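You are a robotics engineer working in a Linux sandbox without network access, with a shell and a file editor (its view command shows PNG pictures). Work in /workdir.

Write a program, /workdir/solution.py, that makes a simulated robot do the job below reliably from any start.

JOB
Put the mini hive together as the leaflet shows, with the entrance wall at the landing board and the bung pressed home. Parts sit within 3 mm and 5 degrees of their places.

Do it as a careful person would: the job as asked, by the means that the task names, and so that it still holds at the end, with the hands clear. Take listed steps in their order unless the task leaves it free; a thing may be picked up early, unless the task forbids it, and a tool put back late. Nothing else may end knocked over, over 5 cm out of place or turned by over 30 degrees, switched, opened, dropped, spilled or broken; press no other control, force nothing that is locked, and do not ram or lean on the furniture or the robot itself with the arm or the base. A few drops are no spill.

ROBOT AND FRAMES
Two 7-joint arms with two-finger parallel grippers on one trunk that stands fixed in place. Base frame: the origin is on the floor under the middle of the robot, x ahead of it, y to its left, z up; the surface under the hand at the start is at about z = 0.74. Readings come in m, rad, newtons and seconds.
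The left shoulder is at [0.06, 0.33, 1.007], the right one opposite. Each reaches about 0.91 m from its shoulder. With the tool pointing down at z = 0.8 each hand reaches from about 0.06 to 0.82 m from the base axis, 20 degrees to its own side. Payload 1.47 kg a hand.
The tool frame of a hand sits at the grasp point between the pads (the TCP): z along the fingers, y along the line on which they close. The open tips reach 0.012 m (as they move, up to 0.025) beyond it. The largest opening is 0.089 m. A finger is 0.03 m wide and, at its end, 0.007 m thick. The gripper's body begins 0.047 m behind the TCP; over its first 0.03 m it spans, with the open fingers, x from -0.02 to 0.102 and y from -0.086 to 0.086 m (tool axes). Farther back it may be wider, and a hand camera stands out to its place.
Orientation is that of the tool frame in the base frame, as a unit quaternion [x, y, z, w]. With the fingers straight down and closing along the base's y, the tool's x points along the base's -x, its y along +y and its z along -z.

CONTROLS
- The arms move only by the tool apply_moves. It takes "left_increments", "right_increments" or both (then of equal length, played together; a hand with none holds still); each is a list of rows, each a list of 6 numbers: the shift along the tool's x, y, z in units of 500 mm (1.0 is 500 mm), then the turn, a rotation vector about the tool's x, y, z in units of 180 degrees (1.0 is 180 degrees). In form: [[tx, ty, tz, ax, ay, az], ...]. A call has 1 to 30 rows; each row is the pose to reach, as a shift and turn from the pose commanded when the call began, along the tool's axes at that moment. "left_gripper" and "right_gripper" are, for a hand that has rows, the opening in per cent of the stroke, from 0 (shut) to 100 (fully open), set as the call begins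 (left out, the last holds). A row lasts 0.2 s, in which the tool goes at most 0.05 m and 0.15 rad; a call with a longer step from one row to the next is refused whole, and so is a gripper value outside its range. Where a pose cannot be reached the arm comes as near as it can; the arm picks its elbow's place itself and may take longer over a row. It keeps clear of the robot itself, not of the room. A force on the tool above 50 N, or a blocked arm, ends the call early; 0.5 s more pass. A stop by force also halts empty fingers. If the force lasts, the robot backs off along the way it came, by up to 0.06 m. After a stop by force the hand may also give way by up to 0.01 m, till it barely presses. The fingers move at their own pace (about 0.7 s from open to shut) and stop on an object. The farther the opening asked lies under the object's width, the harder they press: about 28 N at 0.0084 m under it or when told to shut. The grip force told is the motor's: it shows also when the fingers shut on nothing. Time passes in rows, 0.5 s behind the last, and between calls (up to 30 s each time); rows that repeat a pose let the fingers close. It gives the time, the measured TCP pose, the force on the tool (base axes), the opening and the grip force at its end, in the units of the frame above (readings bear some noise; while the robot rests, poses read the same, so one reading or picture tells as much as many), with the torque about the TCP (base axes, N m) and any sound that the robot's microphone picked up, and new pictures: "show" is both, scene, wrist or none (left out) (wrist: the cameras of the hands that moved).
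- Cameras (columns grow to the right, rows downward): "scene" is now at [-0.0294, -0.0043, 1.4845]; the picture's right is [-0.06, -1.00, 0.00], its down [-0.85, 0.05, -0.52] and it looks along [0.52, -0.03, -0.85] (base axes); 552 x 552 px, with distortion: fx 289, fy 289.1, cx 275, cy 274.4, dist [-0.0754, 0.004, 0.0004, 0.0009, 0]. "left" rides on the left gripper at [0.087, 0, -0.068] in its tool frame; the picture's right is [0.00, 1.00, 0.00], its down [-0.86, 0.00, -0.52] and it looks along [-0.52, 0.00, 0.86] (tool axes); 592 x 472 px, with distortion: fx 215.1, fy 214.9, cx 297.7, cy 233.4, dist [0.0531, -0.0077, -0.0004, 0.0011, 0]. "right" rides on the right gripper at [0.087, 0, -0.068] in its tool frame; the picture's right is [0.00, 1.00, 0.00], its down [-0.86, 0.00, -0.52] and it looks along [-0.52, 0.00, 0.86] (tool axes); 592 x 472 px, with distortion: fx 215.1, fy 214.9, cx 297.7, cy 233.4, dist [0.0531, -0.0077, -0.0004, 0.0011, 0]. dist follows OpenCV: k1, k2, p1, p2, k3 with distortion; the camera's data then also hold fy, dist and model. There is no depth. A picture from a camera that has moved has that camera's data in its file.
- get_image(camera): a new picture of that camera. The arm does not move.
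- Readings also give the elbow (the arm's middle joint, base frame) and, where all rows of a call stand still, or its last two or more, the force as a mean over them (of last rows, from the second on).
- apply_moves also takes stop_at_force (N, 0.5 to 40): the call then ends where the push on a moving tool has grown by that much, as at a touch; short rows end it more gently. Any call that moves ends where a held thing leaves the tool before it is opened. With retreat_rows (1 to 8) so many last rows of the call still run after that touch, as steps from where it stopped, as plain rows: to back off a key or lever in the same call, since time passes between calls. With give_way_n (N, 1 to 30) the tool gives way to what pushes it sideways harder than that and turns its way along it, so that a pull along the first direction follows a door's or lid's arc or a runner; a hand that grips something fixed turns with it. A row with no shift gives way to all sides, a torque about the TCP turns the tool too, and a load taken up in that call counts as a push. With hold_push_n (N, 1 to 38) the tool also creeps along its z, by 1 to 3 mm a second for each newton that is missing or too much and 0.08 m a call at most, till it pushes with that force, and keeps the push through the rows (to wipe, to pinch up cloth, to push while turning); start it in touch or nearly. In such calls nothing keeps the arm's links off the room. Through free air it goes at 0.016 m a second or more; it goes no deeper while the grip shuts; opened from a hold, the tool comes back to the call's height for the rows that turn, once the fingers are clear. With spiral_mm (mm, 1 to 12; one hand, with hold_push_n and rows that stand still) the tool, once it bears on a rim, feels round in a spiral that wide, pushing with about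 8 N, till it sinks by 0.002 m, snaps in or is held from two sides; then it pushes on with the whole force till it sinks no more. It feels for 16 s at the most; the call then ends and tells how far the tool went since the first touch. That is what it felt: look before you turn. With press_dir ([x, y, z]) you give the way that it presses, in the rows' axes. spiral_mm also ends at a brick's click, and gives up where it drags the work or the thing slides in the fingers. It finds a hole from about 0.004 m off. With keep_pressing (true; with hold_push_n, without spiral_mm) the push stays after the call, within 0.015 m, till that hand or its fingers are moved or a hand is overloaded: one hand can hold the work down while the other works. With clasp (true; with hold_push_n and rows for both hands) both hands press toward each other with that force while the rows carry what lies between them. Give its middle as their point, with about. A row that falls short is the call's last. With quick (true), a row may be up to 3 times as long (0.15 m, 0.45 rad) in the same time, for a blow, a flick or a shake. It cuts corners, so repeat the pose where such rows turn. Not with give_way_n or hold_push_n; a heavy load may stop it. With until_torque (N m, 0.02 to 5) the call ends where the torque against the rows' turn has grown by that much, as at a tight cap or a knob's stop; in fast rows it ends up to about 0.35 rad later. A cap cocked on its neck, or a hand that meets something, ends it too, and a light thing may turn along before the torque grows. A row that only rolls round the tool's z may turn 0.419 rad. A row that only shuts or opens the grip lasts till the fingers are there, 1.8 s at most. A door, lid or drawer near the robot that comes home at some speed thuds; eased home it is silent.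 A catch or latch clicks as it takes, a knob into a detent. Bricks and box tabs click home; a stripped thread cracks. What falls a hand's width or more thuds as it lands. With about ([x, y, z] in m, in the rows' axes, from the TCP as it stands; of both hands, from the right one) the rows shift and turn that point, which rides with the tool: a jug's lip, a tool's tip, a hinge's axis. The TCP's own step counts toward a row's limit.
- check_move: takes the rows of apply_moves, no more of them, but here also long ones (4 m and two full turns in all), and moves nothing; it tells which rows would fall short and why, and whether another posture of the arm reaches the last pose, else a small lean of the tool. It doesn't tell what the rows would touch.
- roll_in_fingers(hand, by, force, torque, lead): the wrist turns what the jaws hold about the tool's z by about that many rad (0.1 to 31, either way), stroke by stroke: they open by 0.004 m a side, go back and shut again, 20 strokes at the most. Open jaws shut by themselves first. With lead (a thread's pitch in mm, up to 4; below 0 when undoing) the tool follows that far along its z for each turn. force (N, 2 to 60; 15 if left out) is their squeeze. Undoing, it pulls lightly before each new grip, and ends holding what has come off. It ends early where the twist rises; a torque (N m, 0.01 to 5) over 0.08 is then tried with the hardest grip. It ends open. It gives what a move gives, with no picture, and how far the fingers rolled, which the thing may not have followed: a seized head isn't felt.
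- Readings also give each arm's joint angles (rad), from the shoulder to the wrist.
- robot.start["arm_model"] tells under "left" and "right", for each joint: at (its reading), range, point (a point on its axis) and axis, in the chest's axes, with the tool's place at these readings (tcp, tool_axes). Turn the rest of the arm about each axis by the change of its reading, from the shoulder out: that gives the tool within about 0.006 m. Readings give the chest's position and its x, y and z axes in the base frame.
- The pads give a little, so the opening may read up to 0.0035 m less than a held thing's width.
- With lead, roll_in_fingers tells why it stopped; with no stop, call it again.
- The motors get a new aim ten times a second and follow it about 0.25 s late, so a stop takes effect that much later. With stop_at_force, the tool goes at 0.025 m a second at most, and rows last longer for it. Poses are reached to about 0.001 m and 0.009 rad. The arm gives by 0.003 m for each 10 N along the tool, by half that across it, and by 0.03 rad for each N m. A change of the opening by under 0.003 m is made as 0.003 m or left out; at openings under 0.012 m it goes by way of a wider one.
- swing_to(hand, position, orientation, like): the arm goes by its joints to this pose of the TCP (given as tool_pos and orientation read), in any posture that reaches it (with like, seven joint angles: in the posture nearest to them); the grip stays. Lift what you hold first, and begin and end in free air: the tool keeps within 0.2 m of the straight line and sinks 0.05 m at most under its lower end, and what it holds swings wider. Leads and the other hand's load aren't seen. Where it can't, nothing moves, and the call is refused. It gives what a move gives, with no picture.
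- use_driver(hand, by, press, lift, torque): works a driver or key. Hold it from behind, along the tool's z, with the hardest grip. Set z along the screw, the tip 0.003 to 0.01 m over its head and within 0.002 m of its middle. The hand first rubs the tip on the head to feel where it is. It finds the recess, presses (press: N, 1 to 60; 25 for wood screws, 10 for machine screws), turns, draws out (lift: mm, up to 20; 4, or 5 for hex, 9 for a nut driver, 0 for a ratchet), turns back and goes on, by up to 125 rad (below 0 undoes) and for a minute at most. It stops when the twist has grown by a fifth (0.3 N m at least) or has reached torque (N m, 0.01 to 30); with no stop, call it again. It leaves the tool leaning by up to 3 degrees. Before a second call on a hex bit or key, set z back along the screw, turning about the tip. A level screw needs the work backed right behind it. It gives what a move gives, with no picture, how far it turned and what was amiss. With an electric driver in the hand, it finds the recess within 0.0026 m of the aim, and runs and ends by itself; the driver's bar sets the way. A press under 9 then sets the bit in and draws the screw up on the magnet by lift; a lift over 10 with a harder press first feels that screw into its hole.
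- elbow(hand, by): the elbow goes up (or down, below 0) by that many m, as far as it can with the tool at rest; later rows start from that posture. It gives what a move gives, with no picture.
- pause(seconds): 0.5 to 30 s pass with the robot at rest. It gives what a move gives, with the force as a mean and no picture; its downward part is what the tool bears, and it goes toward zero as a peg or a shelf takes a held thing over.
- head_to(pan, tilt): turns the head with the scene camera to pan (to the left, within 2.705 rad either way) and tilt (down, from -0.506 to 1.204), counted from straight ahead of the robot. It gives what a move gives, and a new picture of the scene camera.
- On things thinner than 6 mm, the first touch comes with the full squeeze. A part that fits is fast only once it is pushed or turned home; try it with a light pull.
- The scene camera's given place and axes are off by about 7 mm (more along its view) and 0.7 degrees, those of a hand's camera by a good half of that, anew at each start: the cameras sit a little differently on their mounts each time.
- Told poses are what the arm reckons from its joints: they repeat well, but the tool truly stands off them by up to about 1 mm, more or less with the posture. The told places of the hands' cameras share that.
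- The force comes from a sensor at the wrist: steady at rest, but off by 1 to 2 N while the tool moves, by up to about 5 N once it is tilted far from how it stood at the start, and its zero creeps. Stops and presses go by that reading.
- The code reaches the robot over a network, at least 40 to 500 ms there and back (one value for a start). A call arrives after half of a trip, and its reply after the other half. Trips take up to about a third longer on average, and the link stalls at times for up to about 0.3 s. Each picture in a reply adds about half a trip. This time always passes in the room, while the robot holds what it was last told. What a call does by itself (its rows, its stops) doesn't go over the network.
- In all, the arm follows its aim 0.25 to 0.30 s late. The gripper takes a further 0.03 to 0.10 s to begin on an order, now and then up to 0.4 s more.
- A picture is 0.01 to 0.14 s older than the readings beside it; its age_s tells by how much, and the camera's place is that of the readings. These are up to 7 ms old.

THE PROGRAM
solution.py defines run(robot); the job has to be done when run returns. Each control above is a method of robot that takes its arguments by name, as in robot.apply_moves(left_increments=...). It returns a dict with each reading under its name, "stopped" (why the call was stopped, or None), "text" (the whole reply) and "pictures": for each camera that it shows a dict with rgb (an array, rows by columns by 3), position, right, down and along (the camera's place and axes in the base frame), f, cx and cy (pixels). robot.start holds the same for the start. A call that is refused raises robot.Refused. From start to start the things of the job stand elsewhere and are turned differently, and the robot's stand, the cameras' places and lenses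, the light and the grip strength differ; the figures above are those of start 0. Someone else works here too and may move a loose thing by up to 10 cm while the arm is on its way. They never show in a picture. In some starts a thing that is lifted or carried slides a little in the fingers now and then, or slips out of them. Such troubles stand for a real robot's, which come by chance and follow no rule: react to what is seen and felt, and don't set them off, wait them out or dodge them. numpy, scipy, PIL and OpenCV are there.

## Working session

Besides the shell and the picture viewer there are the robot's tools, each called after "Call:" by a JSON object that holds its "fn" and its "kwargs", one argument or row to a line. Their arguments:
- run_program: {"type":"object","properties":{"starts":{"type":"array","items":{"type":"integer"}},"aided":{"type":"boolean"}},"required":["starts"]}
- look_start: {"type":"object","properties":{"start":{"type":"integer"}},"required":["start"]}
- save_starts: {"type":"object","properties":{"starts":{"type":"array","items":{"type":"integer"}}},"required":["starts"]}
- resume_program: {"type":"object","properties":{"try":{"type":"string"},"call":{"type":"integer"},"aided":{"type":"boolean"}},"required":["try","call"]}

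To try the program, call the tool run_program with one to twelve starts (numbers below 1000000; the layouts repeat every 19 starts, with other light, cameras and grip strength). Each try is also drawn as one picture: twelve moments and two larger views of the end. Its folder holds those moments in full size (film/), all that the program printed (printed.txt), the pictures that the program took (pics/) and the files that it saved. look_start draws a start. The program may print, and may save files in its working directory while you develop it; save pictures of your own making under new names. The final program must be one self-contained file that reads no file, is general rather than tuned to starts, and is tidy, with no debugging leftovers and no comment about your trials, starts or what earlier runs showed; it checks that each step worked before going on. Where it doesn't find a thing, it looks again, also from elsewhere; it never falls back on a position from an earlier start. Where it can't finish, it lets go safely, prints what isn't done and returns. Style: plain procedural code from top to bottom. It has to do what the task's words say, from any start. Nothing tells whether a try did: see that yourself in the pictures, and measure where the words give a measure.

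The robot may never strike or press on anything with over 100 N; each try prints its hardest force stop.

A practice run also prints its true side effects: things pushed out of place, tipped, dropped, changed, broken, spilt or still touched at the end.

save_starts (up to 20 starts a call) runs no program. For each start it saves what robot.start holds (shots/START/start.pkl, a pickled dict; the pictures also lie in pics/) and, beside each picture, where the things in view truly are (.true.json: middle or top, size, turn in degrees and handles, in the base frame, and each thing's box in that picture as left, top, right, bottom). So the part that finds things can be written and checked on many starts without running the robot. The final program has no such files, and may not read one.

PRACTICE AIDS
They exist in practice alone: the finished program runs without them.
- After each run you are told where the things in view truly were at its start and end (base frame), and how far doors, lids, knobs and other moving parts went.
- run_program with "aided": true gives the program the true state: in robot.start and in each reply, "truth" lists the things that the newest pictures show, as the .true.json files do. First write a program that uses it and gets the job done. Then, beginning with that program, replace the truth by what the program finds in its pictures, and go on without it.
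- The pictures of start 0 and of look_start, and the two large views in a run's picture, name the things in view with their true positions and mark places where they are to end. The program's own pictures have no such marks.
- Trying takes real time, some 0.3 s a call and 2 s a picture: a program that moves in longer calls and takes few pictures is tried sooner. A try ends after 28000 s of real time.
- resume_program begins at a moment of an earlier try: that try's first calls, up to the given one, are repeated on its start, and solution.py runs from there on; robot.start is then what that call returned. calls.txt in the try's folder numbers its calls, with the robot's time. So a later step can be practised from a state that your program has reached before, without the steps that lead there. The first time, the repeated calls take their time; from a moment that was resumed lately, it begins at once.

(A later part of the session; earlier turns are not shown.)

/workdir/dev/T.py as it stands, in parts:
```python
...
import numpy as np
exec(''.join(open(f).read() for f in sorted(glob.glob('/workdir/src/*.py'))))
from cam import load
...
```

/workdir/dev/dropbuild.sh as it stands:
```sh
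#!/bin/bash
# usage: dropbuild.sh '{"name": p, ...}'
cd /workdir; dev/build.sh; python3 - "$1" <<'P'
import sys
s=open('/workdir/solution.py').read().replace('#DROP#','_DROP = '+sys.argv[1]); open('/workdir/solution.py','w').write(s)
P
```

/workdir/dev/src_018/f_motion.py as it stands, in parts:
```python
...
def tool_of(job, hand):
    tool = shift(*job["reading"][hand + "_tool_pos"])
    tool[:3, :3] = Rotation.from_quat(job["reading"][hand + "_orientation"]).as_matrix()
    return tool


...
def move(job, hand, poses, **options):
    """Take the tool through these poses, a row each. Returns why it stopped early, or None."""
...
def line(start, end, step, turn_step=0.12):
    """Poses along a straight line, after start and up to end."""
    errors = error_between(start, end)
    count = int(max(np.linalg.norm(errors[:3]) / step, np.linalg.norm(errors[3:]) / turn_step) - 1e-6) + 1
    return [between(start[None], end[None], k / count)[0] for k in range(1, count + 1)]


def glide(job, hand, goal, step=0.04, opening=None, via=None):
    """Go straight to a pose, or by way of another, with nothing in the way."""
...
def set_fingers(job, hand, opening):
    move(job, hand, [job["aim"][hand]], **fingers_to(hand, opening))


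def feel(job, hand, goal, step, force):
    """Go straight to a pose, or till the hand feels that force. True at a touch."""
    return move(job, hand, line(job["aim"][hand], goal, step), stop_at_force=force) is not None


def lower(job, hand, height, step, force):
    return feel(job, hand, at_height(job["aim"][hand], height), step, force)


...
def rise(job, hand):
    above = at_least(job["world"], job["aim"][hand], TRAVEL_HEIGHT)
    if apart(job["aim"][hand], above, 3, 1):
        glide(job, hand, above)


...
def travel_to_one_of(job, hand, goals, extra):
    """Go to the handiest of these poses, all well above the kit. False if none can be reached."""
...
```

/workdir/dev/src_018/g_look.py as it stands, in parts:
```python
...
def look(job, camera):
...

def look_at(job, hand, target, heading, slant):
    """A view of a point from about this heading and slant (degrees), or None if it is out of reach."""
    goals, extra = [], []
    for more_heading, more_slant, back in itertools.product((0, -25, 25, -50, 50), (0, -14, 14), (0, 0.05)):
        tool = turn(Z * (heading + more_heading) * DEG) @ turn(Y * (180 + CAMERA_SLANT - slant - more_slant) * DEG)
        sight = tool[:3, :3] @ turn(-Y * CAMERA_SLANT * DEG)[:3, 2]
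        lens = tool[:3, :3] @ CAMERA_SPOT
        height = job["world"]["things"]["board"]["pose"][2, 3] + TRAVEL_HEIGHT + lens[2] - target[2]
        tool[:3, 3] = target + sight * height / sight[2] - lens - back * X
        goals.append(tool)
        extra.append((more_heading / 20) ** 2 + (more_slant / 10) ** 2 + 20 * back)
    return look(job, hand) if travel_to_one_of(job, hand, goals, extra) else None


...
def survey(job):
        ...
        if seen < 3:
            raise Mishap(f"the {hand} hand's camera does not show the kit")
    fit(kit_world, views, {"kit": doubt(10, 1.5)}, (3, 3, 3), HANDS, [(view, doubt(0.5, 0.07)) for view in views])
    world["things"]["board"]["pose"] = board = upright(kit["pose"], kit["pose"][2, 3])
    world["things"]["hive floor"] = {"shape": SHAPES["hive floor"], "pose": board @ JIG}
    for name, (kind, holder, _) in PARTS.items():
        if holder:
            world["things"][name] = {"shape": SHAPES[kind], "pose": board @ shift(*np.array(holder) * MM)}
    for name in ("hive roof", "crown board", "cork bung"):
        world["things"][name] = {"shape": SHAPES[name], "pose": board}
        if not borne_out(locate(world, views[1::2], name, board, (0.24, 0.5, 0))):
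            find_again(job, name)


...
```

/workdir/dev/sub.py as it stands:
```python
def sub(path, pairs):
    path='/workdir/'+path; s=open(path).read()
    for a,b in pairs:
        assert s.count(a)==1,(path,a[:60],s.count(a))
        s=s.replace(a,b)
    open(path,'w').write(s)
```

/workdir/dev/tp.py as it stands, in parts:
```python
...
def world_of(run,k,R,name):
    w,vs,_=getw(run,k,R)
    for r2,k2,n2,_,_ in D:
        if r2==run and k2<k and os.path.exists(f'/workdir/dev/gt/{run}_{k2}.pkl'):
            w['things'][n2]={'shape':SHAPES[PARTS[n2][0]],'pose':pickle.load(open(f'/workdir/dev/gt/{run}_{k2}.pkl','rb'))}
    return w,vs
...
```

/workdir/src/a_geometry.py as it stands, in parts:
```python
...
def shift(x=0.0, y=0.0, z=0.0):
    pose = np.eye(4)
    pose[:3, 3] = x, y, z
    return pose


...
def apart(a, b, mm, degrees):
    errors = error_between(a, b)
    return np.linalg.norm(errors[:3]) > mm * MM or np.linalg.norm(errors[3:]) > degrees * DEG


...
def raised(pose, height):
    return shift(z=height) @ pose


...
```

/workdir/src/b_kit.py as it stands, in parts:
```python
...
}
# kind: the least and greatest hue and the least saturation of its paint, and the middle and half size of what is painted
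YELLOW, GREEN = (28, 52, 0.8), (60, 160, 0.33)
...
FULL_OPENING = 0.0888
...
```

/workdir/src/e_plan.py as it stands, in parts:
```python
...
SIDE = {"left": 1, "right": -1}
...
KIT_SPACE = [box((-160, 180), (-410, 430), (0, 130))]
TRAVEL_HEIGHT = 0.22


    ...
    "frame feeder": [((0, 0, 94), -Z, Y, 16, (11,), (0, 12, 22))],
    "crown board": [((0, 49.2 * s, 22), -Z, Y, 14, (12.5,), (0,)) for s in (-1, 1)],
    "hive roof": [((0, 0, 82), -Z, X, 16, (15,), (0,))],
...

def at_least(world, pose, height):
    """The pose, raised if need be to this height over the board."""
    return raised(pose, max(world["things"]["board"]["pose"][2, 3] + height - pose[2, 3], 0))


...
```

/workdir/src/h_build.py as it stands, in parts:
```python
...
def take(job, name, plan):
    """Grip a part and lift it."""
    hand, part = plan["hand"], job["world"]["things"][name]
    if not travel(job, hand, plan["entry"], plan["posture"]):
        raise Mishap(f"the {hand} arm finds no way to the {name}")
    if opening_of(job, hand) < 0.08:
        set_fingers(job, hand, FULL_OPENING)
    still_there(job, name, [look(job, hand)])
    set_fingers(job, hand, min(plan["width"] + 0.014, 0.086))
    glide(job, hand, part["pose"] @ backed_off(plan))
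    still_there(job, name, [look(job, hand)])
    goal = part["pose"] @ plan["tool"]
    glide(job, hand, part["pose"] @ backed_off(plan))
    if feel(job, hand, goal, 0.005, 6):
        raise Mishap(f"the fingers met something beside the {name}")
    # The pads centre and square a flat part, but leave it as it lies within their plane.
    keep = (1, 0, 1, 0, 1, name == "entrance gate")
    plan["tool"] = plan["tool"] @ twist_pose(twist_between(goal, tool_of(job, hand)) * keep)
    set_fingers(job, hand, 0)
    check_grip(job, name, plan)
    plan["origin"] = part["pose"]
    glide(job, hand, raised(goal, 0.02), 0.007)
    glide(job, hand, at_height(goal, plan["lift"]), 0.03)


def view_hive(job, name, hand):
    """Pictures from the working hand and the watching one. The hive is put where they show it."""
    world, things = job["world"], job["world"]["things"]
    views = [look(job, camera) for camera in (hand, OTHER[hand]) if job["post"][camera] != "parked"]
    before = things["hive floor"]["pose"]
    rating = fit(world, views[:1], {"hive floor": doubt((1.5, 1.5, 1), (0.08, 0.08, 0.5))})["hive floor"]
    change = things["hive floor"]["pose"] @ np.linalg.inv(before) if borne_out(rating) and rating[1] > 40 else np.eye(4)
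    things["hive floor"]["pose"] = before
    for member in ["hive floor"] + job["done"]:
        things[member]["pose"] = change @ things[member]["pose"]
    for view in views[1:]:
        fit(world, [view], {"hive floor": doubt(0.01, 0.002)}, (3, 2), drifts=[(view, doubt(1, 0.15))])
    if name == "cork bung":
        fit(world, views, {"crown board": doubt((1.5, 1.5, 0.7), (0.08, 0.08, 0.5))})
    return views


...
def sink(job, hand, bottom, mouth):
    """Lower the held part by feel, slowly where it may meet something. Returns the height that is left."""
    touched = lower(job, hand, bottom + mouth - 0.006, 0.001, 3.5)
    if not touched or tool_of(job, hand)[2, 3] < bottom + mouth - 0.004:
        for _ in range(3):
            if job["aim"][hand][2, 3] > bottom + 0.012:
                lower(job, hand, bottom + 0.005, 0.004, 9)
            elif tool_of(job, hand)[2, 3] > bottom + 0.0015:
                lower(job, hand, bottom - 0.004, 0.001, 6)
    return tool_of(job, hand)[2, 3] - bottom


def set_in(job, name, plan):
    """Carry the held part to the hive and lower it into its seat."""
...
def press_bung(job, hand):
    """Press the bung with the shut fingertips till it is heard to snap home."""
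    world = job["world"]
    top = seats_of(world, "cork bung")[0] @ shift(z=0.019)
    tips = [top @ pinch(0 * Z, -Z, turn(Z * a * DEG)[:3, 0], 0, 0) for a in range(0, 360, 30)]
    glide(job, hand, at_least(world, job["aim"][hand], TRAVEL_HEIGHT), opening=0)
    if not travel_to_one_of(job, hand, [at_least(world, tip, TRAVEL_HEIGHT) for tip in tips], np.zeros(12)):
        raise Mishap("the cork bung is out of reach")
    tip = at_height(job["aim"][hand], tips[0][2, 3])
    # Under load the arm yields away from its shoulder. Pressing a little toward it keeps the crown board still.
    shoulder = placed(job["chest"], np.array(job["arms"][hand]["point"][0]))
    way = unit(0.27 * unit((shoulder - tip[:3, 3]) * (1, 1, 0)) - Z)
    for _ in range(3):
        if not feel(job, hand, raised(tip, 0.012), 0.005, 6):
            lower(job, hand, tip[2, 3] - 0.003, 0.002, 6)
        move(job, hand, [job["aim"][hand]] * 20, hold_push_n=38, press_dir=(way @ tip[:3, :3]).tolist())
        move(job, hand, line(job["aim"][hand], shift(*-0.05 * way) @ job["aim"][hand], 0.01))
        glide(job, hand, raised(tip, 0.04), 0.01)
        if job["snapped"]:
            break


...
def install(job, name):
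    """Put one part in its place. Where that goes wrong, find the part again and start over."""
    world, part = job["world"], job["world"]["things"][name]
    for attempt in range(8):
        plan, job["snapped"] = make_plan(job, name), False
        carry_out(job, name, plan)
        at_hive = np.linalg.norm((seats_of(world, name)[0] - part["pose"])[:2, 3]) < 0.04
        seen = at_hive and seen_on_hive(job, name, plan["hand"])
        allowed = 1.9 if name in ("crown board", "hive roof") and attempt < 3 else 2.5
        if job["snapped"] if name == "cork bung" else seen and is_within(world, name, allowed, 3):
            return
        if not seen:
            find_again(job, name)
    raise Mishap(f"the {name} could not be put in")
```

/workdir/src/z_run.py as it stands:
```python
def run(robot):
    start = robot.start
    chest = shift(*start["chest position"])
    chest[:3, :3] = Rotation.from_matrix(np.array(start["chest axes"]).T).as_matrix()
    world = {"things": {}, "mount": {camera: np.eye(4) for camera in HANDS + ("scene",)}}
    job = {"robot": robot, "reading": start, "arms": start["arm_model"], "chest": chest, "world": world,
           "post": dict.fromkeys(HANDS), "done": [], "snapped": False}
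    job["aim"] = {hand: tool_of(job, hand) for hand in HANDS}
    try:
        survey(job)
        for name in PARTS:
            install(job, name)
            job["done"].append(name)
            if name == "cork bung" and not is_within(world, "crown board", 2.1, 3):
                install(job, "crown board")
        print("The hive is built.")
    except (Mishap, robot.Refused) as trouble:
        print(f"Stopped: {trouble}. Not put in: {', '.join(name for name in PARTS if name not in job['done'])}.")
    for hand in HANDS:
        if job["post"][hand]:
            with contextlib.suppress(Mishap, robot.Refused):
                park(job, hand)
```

```bash
cd /workdir; cat > /tmp/e3.py <<'EOF'
import sys; sys.path.insert(0,'/workdir/dev')
from sub import sub
sub('src/b_kit.py',[('''# kind: the least and greatest hue''','''COVERS = ("hive roof", "crown board", "cork bung")
# kind: the least and greatest hue''')])
sub('src/e_plan.py',[('14, (12.5,), (0,))','14, (12,), (0,))')])
sub('src/g_look.py',[('''def look_at(job, hand, target, heading, slant):
    """A view of a point from about this heading and slant (degrees), or None if it is out of reach."""
''','''def face(job, hand, target, heading, slant):
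    """Turn a hand's camera on a point from about this heading and slant (degrees). False if that is out of reach."""
'''),
('''    return look(job, hand) if travel_to_one_of(job, hand, goals, extra) else None
''','''    return travel_to_one_of(job, hand, goals, extra)


def look_at(job, hand, target, heading, slant):
    return look(job, hand) if face(job, hand, target, heading, slant) else None
'''),
('''    for name in ("hive roof", "crown board", "cork bung"):''','''    for name in COVERS:''')])
sub('src/h_build.py',[
('''    if feel(job, hand, goal, 0.005, 6):
''','''    if feel(job, hand, goal, 0.005, 6) and apart(tool_of(job, hand), goal, 1.5, 1):
'''),
('rating[1] > 40','rating[1] > 20'),
('''    for _ in range(3):
        if not feel(job, hand, raised(tip, 0.012), 0.005, 6):
            lower(job, hand, tip[2, 3] - 0.003, 0.002, 6)
        move(job, hand, [job["aim"][hand]] * 20, hold_push_n=38, press_dir=(way @ tip[:3, :3]).tolist())
        move(job, hand, line(job["aim"][hand], shift(*-0.05 * way) @ job["aim"][hand], 0.01))
        glide(job, hand, raised(tip, 0.04), 0.01)
        if job["snapped"]:
            break
''','''    if not feel(job, hand, raised(tip, 0.012), 0.005, 6):
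        feel(job, hand, raised(tip, -0.003), 0.002, 6)
    for force in (16, 24, 32, 38, 38):
        if not job["snapped"]:
            move(job, hand, [job["aim"][hand]] * 10, hold_push_n=force, press_dir=(way @ tip[:3, :3]).tolist())
    move(job, hand, line(job["aim"][hand], shift(*-0.05 * way) @ job["aim"][hand], 0.01))
    glide(job, hand, raised(tip, 0.04), 0.01)
'''),
('''    set_fingers(job, hand, FULL_OPENING)
    views = view_hive(job, name, hand)
''','''    set_fingers(job, hand, FULL_OPENING)
    if name in COVERS:
        rise(job, hand)
        face(job, hand, raised(world["things"]["hive floor"]["pose"], 0.09)[:3, 3], -40 * SIDE[hand], 48)
    views = view_hive(job, name, hand)
'''),
('''name in ("crown board", "hive roof") and attempt''','''name in COVERS and attempt'''),
])
sub('src/z_run.py',[('2.1, 3','2.6, 3')])
EOF
python3 /tmp/e3.py; grep -n "def carry_height" -A3 src/e_plan.py; dev/build.sh
```

```text
237:def carry_height(name):
238-    """The height over the board at which a part's foot clears all that is on its way."""
239-    return {"entrance gate": 0.06, "cork bung": 0.169, "hive roof": 0.169}.get(name, 0.147)
240-
```

```bash
cd /workdir; grep -n TRAVEL_HEIGHT src/*.py dev/*.py | cut -c1-170; cat > /tmp/e4.py <<'EOF'
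import sys,glob; sys.path.insert(0,'/workdir/dev')
from sub import sub
sub('src/e_plan.py',[('TRAVEL_HEIGHT = 0.22\n',''),('''def at_least(world''','''def travel_height(job):
    """The height over the board at which an empty hand moves about; it is greater once the roof is due."""
    return 0.27 if "cork bung" in job["done"] else 0.22


def at_least(world''')])
for f in glob.glob('/workdir/src/*.py'):
    s=open(f).read(); open(f,'w').write(s.replace('TRAVEL_HEIGHT','travel_height(job)'))
EOF
python3 /tmp/e4.py; dev/dropbuild.sh '{"first wax frame":1,"third wax frame":1,"frame feeder":1,"entrance gate":1,"skip":1,"seed":0}'; grep -n "_DROP =" solution.py
```

```text
src/e_plan.py:15:TRAVEL_HEIGHT = 0.22
src/e_plan.py:283:        routes.append([at_least(world, lies @ out, TRAVEL_HEIGHT), lies @ tool, at_height(lies @ tool, height),
src/e_plan.py:284:                       at_height(goal @ tool, height), goal @ tool, at_least(world, goal @ out, TRAVEL_HEIGHT)])
src/f_motion.py:83:    above = at_least(job["world"], job["aim"][hand], TRAVEL_HEIGHT)
src/g_look.py:24:        height = job["world"]["things"]["board"]["pose"][2, 3] + TRAVEL_HEIGHT + lens[2] - target[2]
src/h_build.py:186:    glide(job, hand, at_least(world, job["aim"][hand], TRAVEL_HEIGHT), opening=0)
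src/h_build.py:187:    if not travel_to_one_of(job, hand, [at_least(world, tip, TRAVEL_HEIGHT) for tip in tips], np.zeros(12)):
1695:_DROP = {}
1696:_DROP = {"first wax frame":1,"third wax frame":1,"frame feeder":1,"entrance gate":1,"skip":1,"seed":0}
```

Call:
{"fn": "run_program", "kwargs": {
  "starts": [2,5,8,9,11,16],
  "aided": true
}}

```text
start 2: the program ran to its end; ended at 992 s after 619 calls; force stops 0; side effects: none; picture: runs/025_start2/film.png
truly, at the start (base frame, m): entrance wall middle [0.524, 0.185, 0.802], turned -90.0 degrees; short wall middle [0.56, 0.363, 0.802], turned -90.0 degrees; plain long wall middle [0.596, 0.185, 0.802], turned 90.0 degrees; short wall middle [0.56, 0.311, 0.802], turned -90.0 degrees; wax frame middle [0.375, 0.355, 0.797], turned -90.0 degrees; wax frame middle [0.375, 0.299, 0.797], turned -90.0 degrees; wax frame middle [0.375, 0.243, 0.797], turned -90.0 degrees; wax frame middle [0.375, 0.187, 0.797], turned -90.0 degrees; frame feeder middle [0.375, 0.131, 0.797], turned -90.0 degrees; entrance gate middle [0.345, -0.01, 0.77], turned -90.0 degrees; crown board middle [0.373, -0.34, 0.761], turned -90.0 degrees; hive roof middle [0.56, -0.34, 0.791], turned -90.0 degrees; cork bung middle [0.307, -0.168, 0.759], turned -53.0 degrees; hive floor middle [0.521, -0.05, 0.813], turned -90.0 degrees; mini hive work board middle [0.47, -0.05, 0.753], turned -90.0 degrees
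truly, at the end (base frame, m): entrance wall middle [0.483, -0.049, 0.824], turned -90.0 degrees; short wall middle [0.541, -0.142, 0.824], turned -90.0 degrees; entrance gate middle [0.462, -0.05, 0.792], turned -90.0 degrees; hive roof middle [0.541, -0.048, 0.906], turned -90.0 degrees
Starting over: DROPPED entrance gate lift -5.
Starting over: DROPPED first wax frame lift -6.
Starting over: DROPPED third wax frame lift -10.
Starting over: DROPPED frame feeder traverse 36.
The hive is built.

start 5: the program ran to its end; ended at 1000 s after 614 calls; force stops 0; side effects: none; picture: runs/025_start5/film.png
truly, at the start (base frame, m): entrance wall middle [0.624, 0.135, 0.802], turned -90.0 degrees; short wall middle [0.66, 0.313, 0.802], turned -90.0 degrees; plain long wall middle [0.696, 0.135, 0.802], turned 90.0 degrees; short wall middle [0.66, 0.261, 0.802], turned -90.0 degrees; wax frame middle [0.475, 0.305, 0.797], turned -90.0 degrees; wax frame middle [0.475, 0.249, 0.797], turned -90.0 degrees; wax frame middle [0.475, 0.193, 0.797], turned -90.0 degrees; wax frame middle [0.475, 0.137, 0.797], turned -90.0 degrees; frame feeder middle [0.475, 0.081, 0.797], turned -90.0 degrees; entrance gate middle [0.445, -0.06, 0.77], turned -90.0 degrees; crown board middle [0.473, -0.39, 0.761], turned -90.0 degrees; hive roof middle [0.66, -0.39, 0.791], turned -90.0 degrees; cork bung middle [0.399, -0.201, 0.759], turned -39.0 degrees; mini hive work board middle [0.57, -0.1, 0.753], turned -90.0 degrees; hive floor middle [0.621, -0.1, 0.813], turned -90.0 degrees
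truly, at the end (base frame, m): entrance wall middle [0.583, -0.099, 0.824], turned -90.0 degrees; short wall middle [0.641, -0.007, 0.824], turned -90.0 degrees; short wall middle [0.641, -0.191, 0.824], turned -90.0 degrees; entrance gate middle [0.562, -0.1, 0.792], turned -90.0 degrees; hive roof middle [0.642, -0.1, 0.906], turned -90.0 degrees
Starting over: DROPPED entrance gate traverse 20.
Starting over: DROPPED first wax frame lift -27.
Starting over: DROPPED third wax frame lift -29.
Starting over: DROPPED frame feeder lift -7.
Starting over: the right hand did not get where it should: stopped in row 4 (right hand): the held thing left the tool; the commanded pose is now the measured one.
The hive is built.

start 8: the program ran to its end; ended at 1710 s after 760 calls; force stops 0; side effects: none; picture: runs/025_start8/film.png
truly, at the start (base frame, m): entrance wall middle [0.524, 0.085, 0.802], turned -90.0 degrees; short wall middle [0.56, 0.263, 0.802], turned -90.0 degrees; plain long wall middle [0.596, 0.085, 0.802], turned 90.0 degrees; short wall middle [0.56, 0.211, 0.802], turned -90.0 degrees; wax frame middle [0.375, 0.255, 0.797], turned -90.0 degrees; wax frame middle [0.375, 0.199, 0.797], turned -90.0 degrees; wax frame middle [0.375, 0.143, 0.797], turned -90.0 degrees; wax frame middle [0.375, 0.087, 0.797], turned -90.0 degrees; frame feeder middle [0.375, 0.031, 0.797], turned -90.0 degrees; entrance gate middle [0.345, -0.11, 0.77], turned -90.0 degrees; crown board middle [0.373, -0.44, 0.761], turned -90.0 degrees; hive roof middle [0.56, -0.44, 0.791], turned -90.0 degrees; cork bung middle [0.39, -0.283, 0.759], turned -47.0 degrees; hive floor middle [0.521, -0.15, 0.813], turned -90.0 degrees; mini hive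 work board middle [0.47, -0.15, 0.753], turned -90.0 degrees; mini hive leaflet middle [0.791, -0.313, 0.873], turned -92.0 degrees
truly, at the end (base frame, m): entrance wall middle [0.485, -0.149, 0.824], turned -90.0 degrees; short wall middle [0.543, -0.242, 0.824], turned -90.0 degrees; wax frame middle [0.524, 0.104, 0.769], turned -89.0 degrees; frame feeder middle [0.401, -0.083, 0.778], turned 15.0 degrees; entrance gate middle [0.463, -0.151, 0.792], turned -90.0 degrees; hive roof middle [0.543, -0.15, 0.906], turned -90.0 degrees
Starting over: DROPPED entrance gate lift -6.
Starting over: DROPPED first wax frame traverse 50.
Starting over: the first wax frame is not where it was.
Starting over: DROPPED third wax frame traverse 92.
Starting over: the fingers met something beside the third wax frame.
Starting over: the fingers met something beside the third wax frame.
Starting over: the fingers met something beside the third wax frame.
Starting over: the fingers met something beside the third wax frame.
Starting over: the fingers met something beside the third wax frame.
Starting over: the fingers met something beside the third wax frame.
Starting over: the fingers met something beside the third wax frame.
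Starting over: DROPPED frame feeder traverse 74.
The hive is built.

start 9: the program ran to its end; ended at 1474 s after 754 calls; force stops 0; side effects: none; picture: runs/025_start9/film.png
truly, at the start (base frame, m): entrance wall middle [0.524, 0.035, 0.802], turned -90.0 degrees; short wall middle [0.56, 0.213, 0.802], turned -90.0 degrees; plain long wall middle [0.596, 0.035, 0.802], turned 90.0 degrees; short wall middle [0.56, 0.161, 0.802], turned -90.0 degrees; wax frame middle [0.375, 0.205, 0.797], turned -90.0 degrees; wax frame middle [0.375, 0.149, 0.797], turned -90.0 degrees; wax frame middle [0.375, 0.093, 0.797], turned -90.0 degrees; wax frame middle [0.375, 0.037, 0.797], turned -90.0 degrees; frame feeder middle [0.375, -0.019, 0.797], turned -90.0 degrees; entrance gate middle [0.345, -0.16, 0.77], turned -90.0 degrees; crown board middle [0.373, -0.49, 0.761], turned -90.0 degrees; hive roof middle [0.56, -0.49, 0.791], turned -90.0 degrees; cork bung middle [0.276, -0.277, 0.751], turned -173.0 degrees; hive floor middle [0.521, -0.2, 0.813], turned -90.0 degrees; mini hive work board middle [0.47, -0.2, 0.753], turned -90.0 degrees; little blue t-shirt middle [0.786, 0.183, 0.775], its own corners (two of the hem, then the upper outer ends) [[0.711, 0.185, 0.742], [0.777, 0.19, 0.741], [0.839, 0.092, 0.741], [0.728, 0.266, 0.741]], the middle of its top edge [0.876, 0.16, 0.742], 21% lying open
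truly, at the end (base frame, m): entrance wall middle [0.483, -0.2, 0.824], turned -90.0 degrees; short wall middle [0.54, -0.292, 0.824], turned -90.0 degrees; entrance gate middle [0.462, -0.2, 0.792], turned -91.0 degrees; hive roof middle [0.541, -0.2, 0.906], turned -90.0 degrees
Starting over: the left hand did not get where it should: stopped in row 11 (left hand): the held thing left the tool; the commanded pose is now the measured one.
Starting over: DROPPED entrance gate traverse 13.
Starting over: the left hand did not get where it should: out of reach.
Starting over: DROPPED first wax frame traverse 22.
Starting over: DROPPED third wax frame lift -15.
Starting over: DROPPED frame feeder traverse 88.
Starting over: the right hand did not get where it should: stopped in row 4 (right hand): the held thing left the tool; the commanded pose is now the measured one.
The hive is built.

start 11: the program ran to its end; ended at 1231 s after 672 calls; force stops 0; side effects: none; picture: runs/025_start11/film.png
truly, at the start (base frame, m): entrance wall middle [0.574, 0.135, 0.802], turned -90.0 degrees; short wall middle [0.61, 0.313, 0.802], turned -90.0 degrees; plain long wall middle [0.646, 0.135, 0.802], turned 90.0 degrees; short wall middle [0.61, 0.261, 0.802], turned -90.0 degrees; wax frame middle [0.425, 0.305, 0.797], turned -90.0 degrees; wax frame middle [0.425, 0.249, 0.797], turned -90.0 degrees; wax frame middle [0.425, 0.193, 0.797], turned -90.0 degrees; wax frame middle [0.425, 0.137, 0.797], turned -90.0 degrees; frame feeder middle [0.425, 0.081, 0.797], turned -90.0 degrees; entrance gate middle [0.395, -0.06, 0.77], turned -90.0 degrees; crown board middle [0.423, -0.39, 0.761], turned -90.0 degrees; hive roof middle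 [0.61, -0.39, 0.791], turned -90.0 degrees; cork bung middle [0.349, -0.241, 0.759], turned -46.0 degrees; hive floor middle [0.571, -0.1, 0.813], turned -90.0 degrees; mini hive work board middle [0.52, -0.1, 0.753], turned -90.0 degrees
truly, at the end (base frame, m): entrance wall middle [0.533, -0.1, 0.824], turned -90.0 degrees; short wall middle [0.591, -0.007, 0.824], turned -90.0 degrees; short wall middle [0.591, -0.191, 0.824], turned -90.0 degrees; wax frame middle [0.429, 0.087, 0.763], turned 111.0 degrees; frame feeder middle [0.16, -0.083, 0.082], turned 155.0 degrees; entrance gate middle [0.511, -0.099, 0.792], turned -90.0 degrees; hive roof middle [0.591, -0.099, 0.906], turned -90.0 degrees
Starting over: DROPPED entrance gate traverse 32.
Starting over: DROPPED first wax frame lift -43.
Starting over: DROPPED third wax frame traverse 26.
Starting over: the fourth wax frame is not where it was.
Starting over: the fingers met something beside the frame feeder.
Starting over: DROPPED frame feeder traverse 77.
The hive is built.

start 16: the program ran to its end; ended at 2802 s after 1181 calls; force stops 0; side effects: none; picture: runs/025_start16/film.png
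truly, at the start (base frame, m): entrance wall middle [0.574, 0.085, 0.802], turned -90.0 degrees; short wall middle [0.61, 0.263, 0.802], turned -90.0 degrees; plain long wall middle [0.646, 0.085, 0.802], turned 90.0 degrees; short wall middle [0.61, 0.211, 0.802], turned -90.0 degrees; wax frame middle [0.425, 0.255, 0.797], turned -90.0 degrees; wax frame middle [0.425, 0.199, 0.797], turned -90.0 degrees; wax frame middle [0.425, 0.143, 0.797], turned -90.0 degrees; wax frame middle [0.425, 0.087, 0.797], turned -90.0 degrees; frame feeder middle [0.425, 0.031, 0.797], turned -90.0 degrees; entrance gate middle [0.395, -0.11, 0.77], turned -90.0 degrees; crown board middle [0.423, -0.44, 0.761], turned -90.0 degrees; hive roof middle [0.61, -0.44, 0.791], turned -90.0 degrees; cork bung middle [0.329, -0.223, 0.754], turned 38.0 degrees; mini hive work board middle [0.52, -0.15, 0.753], turned -90.0 degrees; hive floor middle [0.571, -0.15, 0.813], turned -90.0 degrees
truly, at the end (base frame, m): entrance wall middle [0.534, -0.151, 0.824], turned -90.0 degrees; short wall middle [0.592, -0.243, 0.824], turned -90.0 degrees; wax frame middle [0.418, 0.163, 0.774], turned -90.0 degrees; wax frame middle [0.426, 0.101, 0.777], turned -90.0 degrees; wax frame middle [0.426, 0.039, 0.763], turned -89.0 degrees; entrance gate middle [0.396, -0.111, 0.77], turned -90.0 degrees; hive roof middle [0.591, -0.152, 0.906], turned -90.0 degrees
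Starting over: DROPPED entrance gate lift -7.
Starting over: the left hand did not get where it should: out of reach.
Starting over: DROPPED first wax frame lift -5.
Starting over: the first wax frame is not between the fingers.
Starting over: the fingers met something beside the first wax frame.
Starting over: the second wax frame is not where it was.
Starting over: the third wax frame is not between the fingers.
Starting over: the fourth wax frame is not where it was.
Starting over: the frame feeder is not where it was.
Starting over: DROPPED frame feeder traverse 96.
Starting over: the cork bung is out of reach.
Starting over: the cork bung is out of reach.
Starting over: the cork bung is out of reach.
Starting over: the cork bung is out of reach.
Starting over: the cork bung is out of reach.
Starting over: the cork bung is out of reach.
Starting over: the cork bung is out of reach.
Starting over: the cork bung is out of reach.
The hive is built.
```

```bash
cd /workdir; python3 dev/acc.py 025 | head -6; grep -h "HOME crown\|crown after\|HOME hive roof" runs/025*/log.txt | cut -c12-; cat > dev/ev.py <<'EOF'
# events of a run, without the routine lines: ev.py RUNDIR [from-state [to-state]]
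import sys
L=open('/workdir/runs/%s/log.txt'%sys.argv[1]).read().split('\n')
a=sys.argv[2] if len(sys.argv)>2 else None; b=sys.argv[3] if len(sys.argv)>3 else None; on=a is None
for l in L:
    t=l[11:].strip()
    if t.startswith('==== STATE'):
        k=t.split()[2]
        if k==a: on=True
        elif k==b: on=False
    if on and not t.startswith(('own','swing','WATCH','fingers 0.0 -> 0.0','STOP apply_moves stopped in row')) and 'hive floor q' not in t and not (t.startswith('fit') and len(sys.argv)>4): print(l[:5],t[:150])
EOF
python3 dev/ev.py 025_start8 5 6; python3 dev/ev.py 025_start8 7 8 | head -50
```

```text
025_start11 11 board[0.9 1.  0.5] bung[0.9 1.  0.5] roof[-0.1  0.   0. ] worst 1.4
025_start16 9 board[-0.1  0.   0.5] bung[-0.1  0.   1.5] roof[-1.1 -1.   0. ] worst 1.5
025_start2 13 board[0.9 1.  0.5] bung[0.9 1.  0.5] roof[0.9 2.  0. ] worst 2.2
025_start5 13 board[-1.1  1.   0.5] bung[-1.1  1.   0.5] roof[ 0.9 -1.   0. ] worst 1.6
025_start8 11 board[1.9 1.  0.5] bung[1.9 1.  0.5] roof[0.9 0.  0. ] worst 2.2
025_start9 13 board[-1.1 -1.   0.5] bung[-1.1 -1.   0.5] roof[-0.1  0.   0. ] worst 1.6
HOME crown board [1.5 0.5 0.0 | 0.09 0.23 -0.14]
   crown after press [1.8 1.0 0.1 | 0.18 0.22 -0.11]
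HOME hive roof [-2.0 -0.8 0.3 | 0.15 0.77 0.28]
NOT HOME hive roof [-2.7 0.6 0.1 | 0.16 1.04 -0.26]
NOT HOME hive roof [-3.0 -0.0 -0.4 | 0.06 1.14 -0.19]
HOME hive roof [-1.7 0.3 0.3 | 0.13 0.78 0.29]
HOME crown board [0.6 1.1 0.1 | 0.18 0.20 -0.16]
   crown after press [0.4 1.4 -0.4 | 0.16 0.28 -0.11]
   crown after press [0.4 1.5 -0.4 | 0.06 0.20 -0.14]
   crown after press [-0.4 2.4 -0.3 | 0.03 0.13 -0.17]
   crown after press [-1.4 3.1 -0.3 | -0.01 0.08 -0.15]
   crown after press [-1.5 3.2 -0.3 | -0.02 0.09 -0.18]
   crown after press [-2.4 3.9 0.0 | -0.05 0.07 -0.22]
   crown after press [-2.7 4.2 -0.1 | -0.04 0.07 -0.24]
   crown after press [-3.2 3.7 -0.0 | -0.04 0.06 -0.26]
HOME crown board [0.7 0.5 0.0 | 0.13 -0.07 0.16]
NOT HOME hive roof [-3.7 0.5 -0.5 | 0.08 1.51 -0.02]
NOT HOME hive roof [-3.0 -0.7 -0.3 | 0.07 1.44 0.24]
NOT HOME hive roof [-4.5 0.2 -0.2 | 0.14 1.63 0.05]
NOT HOME hive roof [-2.9 -1.1 -0.3 | 0.11 1.55 0.26]
NOT HOME hive roof [-3.0 0.3 0.0 | 0.11 1.40 0.10]
NOT HOME hive roof [-2.7 0.2 -0.2 | 0.11 1.32 -0.11]
NOT HOME hive roof [-2.7 0.0 -0.3 | 0.02 1.53 -0.08]
NOT HOME hive roof [-3.3 -0.5 -0.3 | 0.05 1.57 0.18]
HOME crown board [0.8 0.1 0.1 | 0.16 0.18 0.41]
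   crown after press [1.2 0.4 0.1 | 0.20 0.22 0.48]
HOME hive roof [-2.4 0.3 -0.2 | 0.14 1.36 -0.09]
HOME hive roof [-1.6 0.6 -0.3 | 0.20 0.73 -0.38]
HOME crown board [1.7 1.0 0.2 | 0.13 0.10 -0.11]
HOME crown board [-0.3 1.2 0.1 | 0.07 0.20 -0.07]
   crown after press [-0.1 1.7 0.0 | 0.15 0.12 -0.04]
HOME hive roof [-1.8 -0.4 -0.3 | -0.18 1.24 -0.05]
HOME crown board [-1.1 -0.2 0.0 | -0.13 -0.27 0.01]
   crown after press [-2.0 -1.0 0.1 | -0.27 -0.28 -0.03]
NOT HOME hive roof [-3.3 -0.2 -0.3 | 0.20 1.07 0.01]
NOT HOME hive roof [-3.2 0.6 -0.2 | 0.21 1.04 0.02]
HOME hive roof [-1.6 -0.5 -0.1 | 0.11 0.45 -0.02]
HOME crown board [0.5 -0.2 0.2 | 0.12 0.19 0.08]
   crown after press [-0.4 -0.7 0.1 | 0.20 0.23 0.14]
NOT HOME hive roof [-2.7 0.5 -0.1 | 0.12 0.93 0.02]
NOT HOME hive roof [-3.1 0.1 -0.1 | 0.15 1.25 0.00]
HOME hive roof [-1.9 -0.1 0.0 | 0.18 1.28 0.28]
 200  ==== STATE 5 first wax frame
 201  PLAN first wax frame left cost 3.4 lean 0 x [1. 0. 0.] tcp [ 0.  0. 97.]
 203  fit#82 first wax frame q0.86 n72 [1.9 -0.2 -0.1 | 0.00 0.00 0.03]
 204  fingers 30.0 -> 29.4 F [-0.1, 0.0, -1.1]
 206  fit#83 first wax frame q0.89 n100 [0.8 0.0 -0.4 | 0.00 -0.01 -0.05]
 208  lower free left -0.0 step 5 F [-0.1, -0.3, -0.9] M [0.03, 0.01, -0.02]
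 209  fingers 0.0 -> 15.7 F [-0.1, -0.3, -0.8]
 213  fingers 18.0 -> 17.6 F [-0.3, -0.2, -1.0]
 215  fingers 22.0 -> 21.8 F [-0.3, -0.1, -1.0]
 215  MISHAP DROPPED first wax frame traverse 50
 216  fingers 26.3 -> 26.2 F [-0.4, -0.2, -1.0]
 225  TUMBLED#84 first wax frame q0.72 n237 [518.7 305.2 760.8] yaw 109.6 tilt 93.4 24.9s TRUE wax frame [ 3.7  0.2 -2.2] 90
 227  PLAN first wax frame left None
 229  PLAN first wax frame right None
 230  PLAN first wax frame left None
 231  PLAN first wax frame right None
 232  PLAN first wax frame left cost 8.3 lean 23 x [ 0.9  0.3 -0.3] tcp [41. 30. 41.]
 232  STAND w6 [0.0 400.0 0.0 | 0.00 0.00 -0.00] lean 78
 235  fit#85 first wax frame q0.70 n138 [-0.2 1.3 -0.6 | -1.01 -1.29 -0.09]
 236  fingers 20.0 -> 19.5 F [-0.1, 0.0, -0.9]
 238  fit#86 first wax frame q0.52 n227 [0.7 0.2 1.1 | -1.45 -0.69 -0.90]
 238  MISHAP the first wax frame is not where it was
 239  fingers 24.0 -> 23.7 F [-0.2, -0.2, -0.9]
 248  TUMBLED#87 first wax frame q0.87 n288 [515.9 303.9 762.8] yaw -72.0 tilt 90.4 17.5s TRUE wax frame [ 0.9 -1.1 -0.2] 90
 250  PLAN first wax frame left None
 252  PLAN first wax frame right None
 253  PLAN first wax frame left None
 254  PLAN first wax frame right None
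 255  PLAN first wax frame left cost 8.0 lean 30 x [ 0.9  0.2 -0.4] tcp [-41. -32.  46.]
 255  STAND w6 [0.0 420.0 0.0 | 0.00 0.00 180.00] lean 66
 257  fit#88 first wax frame q0.87 n165 [0.6 -0.2 -0.3 | 0.51 0.02 0.06]
 258  fingers 20.0 -> 19.5 F [-0.4, -0.1, -0.8]
 261  fit#89 first wax frame q0.82 n236 [0.1 -0.4 0.1 | 0.22 -0.31 -0.34]
 263  lower free left 0.5 step 5 F [-0.7, -0.7, -0.7] M [0.04, -0.04, 0.0]
 264  fingers 0.0 -> 6.1 F [-0.6, -0.4, -0.5]
 268  search#91 first wax frame q0.82 n233 [469.5 268.5 924. ] yaw 179.8 tilt 0.9 0.4s
 268  fit#92 first wax frame q0.82 n234 [0.6 0.3 0.7 | 0.32 -0.43 -0.45]
 268  off seat [-0.0 0.8 173.1 | 0.66 -0.74 -0.33]
 270  search#94 first wax frame q0.83 n235 [468.8 269.1 791. ] yaw -179.7 tilt 0.1 0.3s
 270  fit#95 first wax frame q0.82 n234 [0.8 0.0 0.6 | 0.20 -0.55 -0.44]
 270  off seat [0.7 0.2 40.1 | -0.11 -0.11 0.17]
 272  lower TOUCH left 5.4 step 1 F [0.4, 0.4, 0.3] M [-0.08, 0.01, -0.08]
 273  fingers 10.6 -> 10.9 F [0.4, 0.5, -0.4]
 282  TUMBLED#96 first wax frame q0.84 n275 [468.9 269.2 797.6] yaw -179.6 tilt 0.0 20.1s TRUE wax frame [-0.1 -0.8  0.6] 0
 284  PLAN first wax frame left cost 3.3 lean 0 x [1. 0. 0.] tcp [ 0.  0. 97.]
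 286  fit#97 first wax frame q0.89 n71 [-0.3 -1.0 0.1 | -0.00 0.00 -0.11]
 287  fingers 30.0 -> 29.4 F [-0.2, -0.2, -0.9]
 289  fit#98 first wax frame q0.89 n96 [0.2 0.7 0.1 | 0.01 -0.01 0.16]
 291  lower free left 0.0 step 5 F [-0.1, -0.1, -0.8] M [0.01, 0.01, -0.01]
 292  fingers 0.0 -> 15.7 F [-0.3, 0.0, -0.7]
 297  search#101 first wax frame q0.79 n171 [543.6 -88.9 897.1] yaw 180.0 tilt 0.6 0.6s
 297  fit#102 first wax frame q0.79 n171 [-0.6 0.5 -0.2 | 0.14 0.10 0.19]
 297  off seat [-1.0 0.8 116.2 | 0.21 0.21 -0.14]
 299  lower free left -0.5 step 5 F [-0.3, -0.1, -1.2] M [0.02, -0.01, -0.01]
 301  search#105 first wax frame q0.83 n131 [542.4 -88.2 801.7] yaw 180.0 tilt 0.2 1.3s
 301  fit#106 first wax frame q0.82 n131 [-0.4 0.4 -0.0 | 0.15 0.06 0.22]
 301  off seat [0.7 -0.3 20.2 | 0.13 -0.21 -0.06]
 305  lower free left -0.6 step 1 F [-0.2, -0.1, -1.2] M [0.01, -0.01, 0.0]
 306  lower TOUCH left 4.2 step 1 F [-0.1, 0.0, -0.1] M [0.03, 0.05, -0.02]
 307  fingers 20.5 -> 20.5 F [-0.3, -0.2, -1.0]
 311  fit#109 first wax frame q0.87 n140 [0.1 -0.5 0.3 | -0.12 0.03 -0.16]
 311  HOME first wax frame [0.1 -0.5 0.3 | -0.12 0.03 -0.16]
 341  ==== STATE 7 third wax frame
 342  PLAN third wax frame left cost 2.8 lean 12 x [1.  0.  0.2] tcp [ -5.   0. 100.]
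 344  fit#123 third wax frame q0.87 n69 [2.0 -0.4 -0.1 | 0.00 0.01 -0.14]
 345  fingers 30.0 -> 30.1 F [-0.2, -0.1, -0.9]
 347  fit#124 third wax frame q0.90 n94 [-0.1 0.4 -0.3 | -0.00 0.00 0.15]
 349  lower free left 0.1 step 5 F [-0.1, -0.2, -0.8] M [0.03, -0.01, 0.0]
 350  fingers 0.0 -> 16.0 F [-0.2, -0.2, -0.7]
 354  TEXT heard: thud
 354  fingers 18.0 -> 17.6 F [-0.3, -0.1, -0.9]
 356  fingers 22.0 -> 21.8 F [-0.3, -0.1, -0.9]
 356  MISHAP DROPPED third wax frame traverse 92
 357  fingers 26.3 -> 26.2 F [-0.3, 0.0, -0.9]
 366  TUMBLED#125 third wax frame q0.91 n252 [525.3 115.9 767.4] yaw 82.6 tilt 89.6 11.7s TRUE wax frame [ 0.3 -0.1 -0.6] 90
 368  PLAN third wax frame left None
 369  PLAN third wax frame right None
 370  PLAN third wax frame left None
 371  PLAN third wax frame right cost 10.2 lean 16 x [ 1.  -0.1 -0.2] tcp [-41.  30.  53.]
 371  STAND w6 [-40.0 360.0 0.0 | 0.00 0.00 90.00] lean 78
 372  PLAN third wax frame left cost 7.9 lean 11 x [0.1 1.  0.2] tcp [60. 20. 88.]
 372  STAND w12 [0.0 320.0 0.0 | 0.00 0.00 30.00] lean 90
 374  fit#126 third wax frame q0.94 n99 [-0.8 0.4 -0.1 | 0.06 -0.06 -0.75]
 375  fingers 26.0 -> 25.9 F [-0.2, -0.3, -1.2]
 377  fit#127 third wax frame q0.96 n127 [-1.1 -0.0 0.0 | 0.23 0.15 -0.22]
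 379  lower TOUCH left 10.2 step 5 F [0.9, -0.6, 0.0] M [0.05, -0.05, -0.01]
 379  MISHAP the fingers met something beside the third wax frame
 380  fingers 30.1 -> 29.4 F [0.9, 0.3, 0.4]
 389  TUMBLED#128 third wax frame q0.93 n277 [523.  114.2 768.1] yaw -95.8 tilt 89.5 17.2s TRUE wax frame [ 0.  -0.8  0.1] 90
 392  PLAN third wax frame left None
 393  PLAN third wax frame right None
 395  PLAN third wax frame left None
 396  PLAN third wax frame right cost 9.9 lean 16 x [ 1.  -0.1 -0.2] tcp [-41. -30.  53.]
 396  STAND w6 [-20.0 340.0 0.0 | 0.00 0.00 -60.00] lean 78
 397  PLAN third wax frame left cost 8.0 lean 11 x [0.1 1.  0.2] tcp [-60. -20.  88.]
 397  STAND w12 [0.0 320.0 0.0 | -0.00 -0.00 -150.00] lean 90
 399  fit#129 third wax frame q0.95 n99 [0.9 0.5 -0.4 | 0.06 -0.03 -0.34]
 400  fingers 26.0 -> 25.6 F [-0.4, -0.3, -1.2]
 402  fit#130 third wax frame q0.95 n127 [0.8 -0.7 0.7 | -0.38 -0.07 -0.44]
 404  lower TOUCH left 8.0 step 5 F [1.1, 0.1, 0.2] M [0.09, -0.05, -0.02]
 404  MISHAP the fingers met something beside the third wax frame
 405  fingers 30.1 -> 30.1 F [1.2, -0.3, 0.4]
 415  TUMBLED#131 third wax frame q0.93 n278 [522.4 112.2 768.3] yaw 86.5 tilt 89.5 16.4s TRUE wax frame [ 0.4 -0.8 -0.7] 90
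 417  PLAN third wax frame left None
 418  PLAN third wax frame right None
 419  PLAN third wax frame left None
 420  PLAN third wax frame right cost 10.5 lean 16 x [ 1.  -0.  -0.2] tcp [-41.  30.  53.]
 420  STAND w6 [-20.0 360.0 0.0 | 0.00 0.00 90.00] lean 78
 421  PLAN third wax frame left cost 8.1 lean 11 x [0.1 1.  0.2] tcp [60. 20. 88.]
 421  STAND w12 [0.0 320.0 0.0 | 0.00 0.00 30.00] lean 90
 423  fit#132 third wax frame q0.93 n99 [-0.8 -0.4 0.3 | -0.01 0.29 -0.33]
 424  fingers 26.0 -> 25.9 F [-0.5, -0.3, -1.0]
```

```bash
cd /workdir; cat dev/ov.py; python3 dev/ev.py 025_start8 9 10 | head -30; python3 dev/ov.py 025_start8 127.0
```

```text
from T import *
import sys
def rec(run):
    return pickle.load(open(f'/workdir/runs/{run}/rec.pkl','rb'))
def picfile(run,call,cam):
    d=f'/workdir/runs/{run}/'
    if not call: return d+f'pics/000_{cam}.png'
    calls=[int(l.split()[0]) for l in open(d+'calls.txt') if 'get_image' in l or 'head_to' in l]
    fs=sorted((f for f in glob.glob(d+'pics/*.png') if '/000_' not in f),key=lambda f:int(f.split('/')[-1].split('_')[0]))
    return fs[calls.index(call)]
def getw(run,k,R=None):
    r=(R or rec(run))[k]; w={'mount':r['mount'],'things':{}}
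    for n,p in r['poses'].items(): w['things'][n]={'shape':packed_kit() if n=='kit' else SHAPES[PARTS[n][0] if n in PARTS else n],'pose':p}
    vs=[]
    for x in r['views']:
        v=V(picfile(run,x['call'],x['camera'])); v['told']=x.get('told',v['told']); v['own']=x['own']; v['blockers']=x['blockers']; vs.append(v)
    return w,vs,r['names']
if __name__=='__main__':
    run=sys.argv[1]; R=rec(run); ims=[]; ks=sys.argv[2:]
    for k in ks:
        k,_,i=k.partition('.'); w,vs,names=getw(run,int(k),R)
        if 'hive floor' in w['things'] and 'hive floor' not in names: names=names+['hive floor']
        ims.append(overlay(w,vs[int(i or 0)],names,s=2 if len(ks)<5 else 1))
    sheet(ims,2 if len(ks)<5 else 3)
 560  ==== STATE 9 frame feeder
 561  PLAN frame feeder left cost 5.5 lean 24 x [0.9 0.  0.4] tcp [-22.   0. 112.]
 563  fit#160 frame feeder q0.92 n115 [1.7 -0.0 -0.0 | 0.00 0.00 -0.39]
 564  fingers 30.0 -> 30.4 F [0.1, 0.3, -1.0]
 566  fit#161 frame feeder q0.91 n159 [0.3 -0.3 -0.0 | -0.02 -0.01 0.04]
 568  lower free left -0.3 step 5 F [-0.1, 0.2, -0.8] M [-0.01, -0.04, -0.04]
 569  fingers 0.0 -> 16.0 F [0.0, 0.1, -0.8]
 573  TEXT heard: thud
 573  fingers 18.0 -> 17.9 F [0.0, 0.2, -1.1]
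 575  fingers 22.0 -> 22.1 F [-0.1, 0.3, -1.1]
 575  MISHAP DROPPED frame feeder traverse 74
 576  fingers 26.6 -> 26.9 F [-0.1, 0.2, -1.1]
 586  TUMBLED#162 frame feeder q0.81 n287 [401.1 -83.9 779.8] yaw 18.9 tilt 89.5 9.4s TRUE frame feeder [ 0.1 -0.9  1.8] 89
 588  PLAN frame feeder left None
 589  PLAN frame feeder right None
 590  PLAN frame feeder left None
 591  PLAN frame feeder right None
 592  PLAN frame feeder left None
 592  MISHAP the frame feeder is out of reach
 592  GAVE UP frame feeder the frame feeder is out of reach
```

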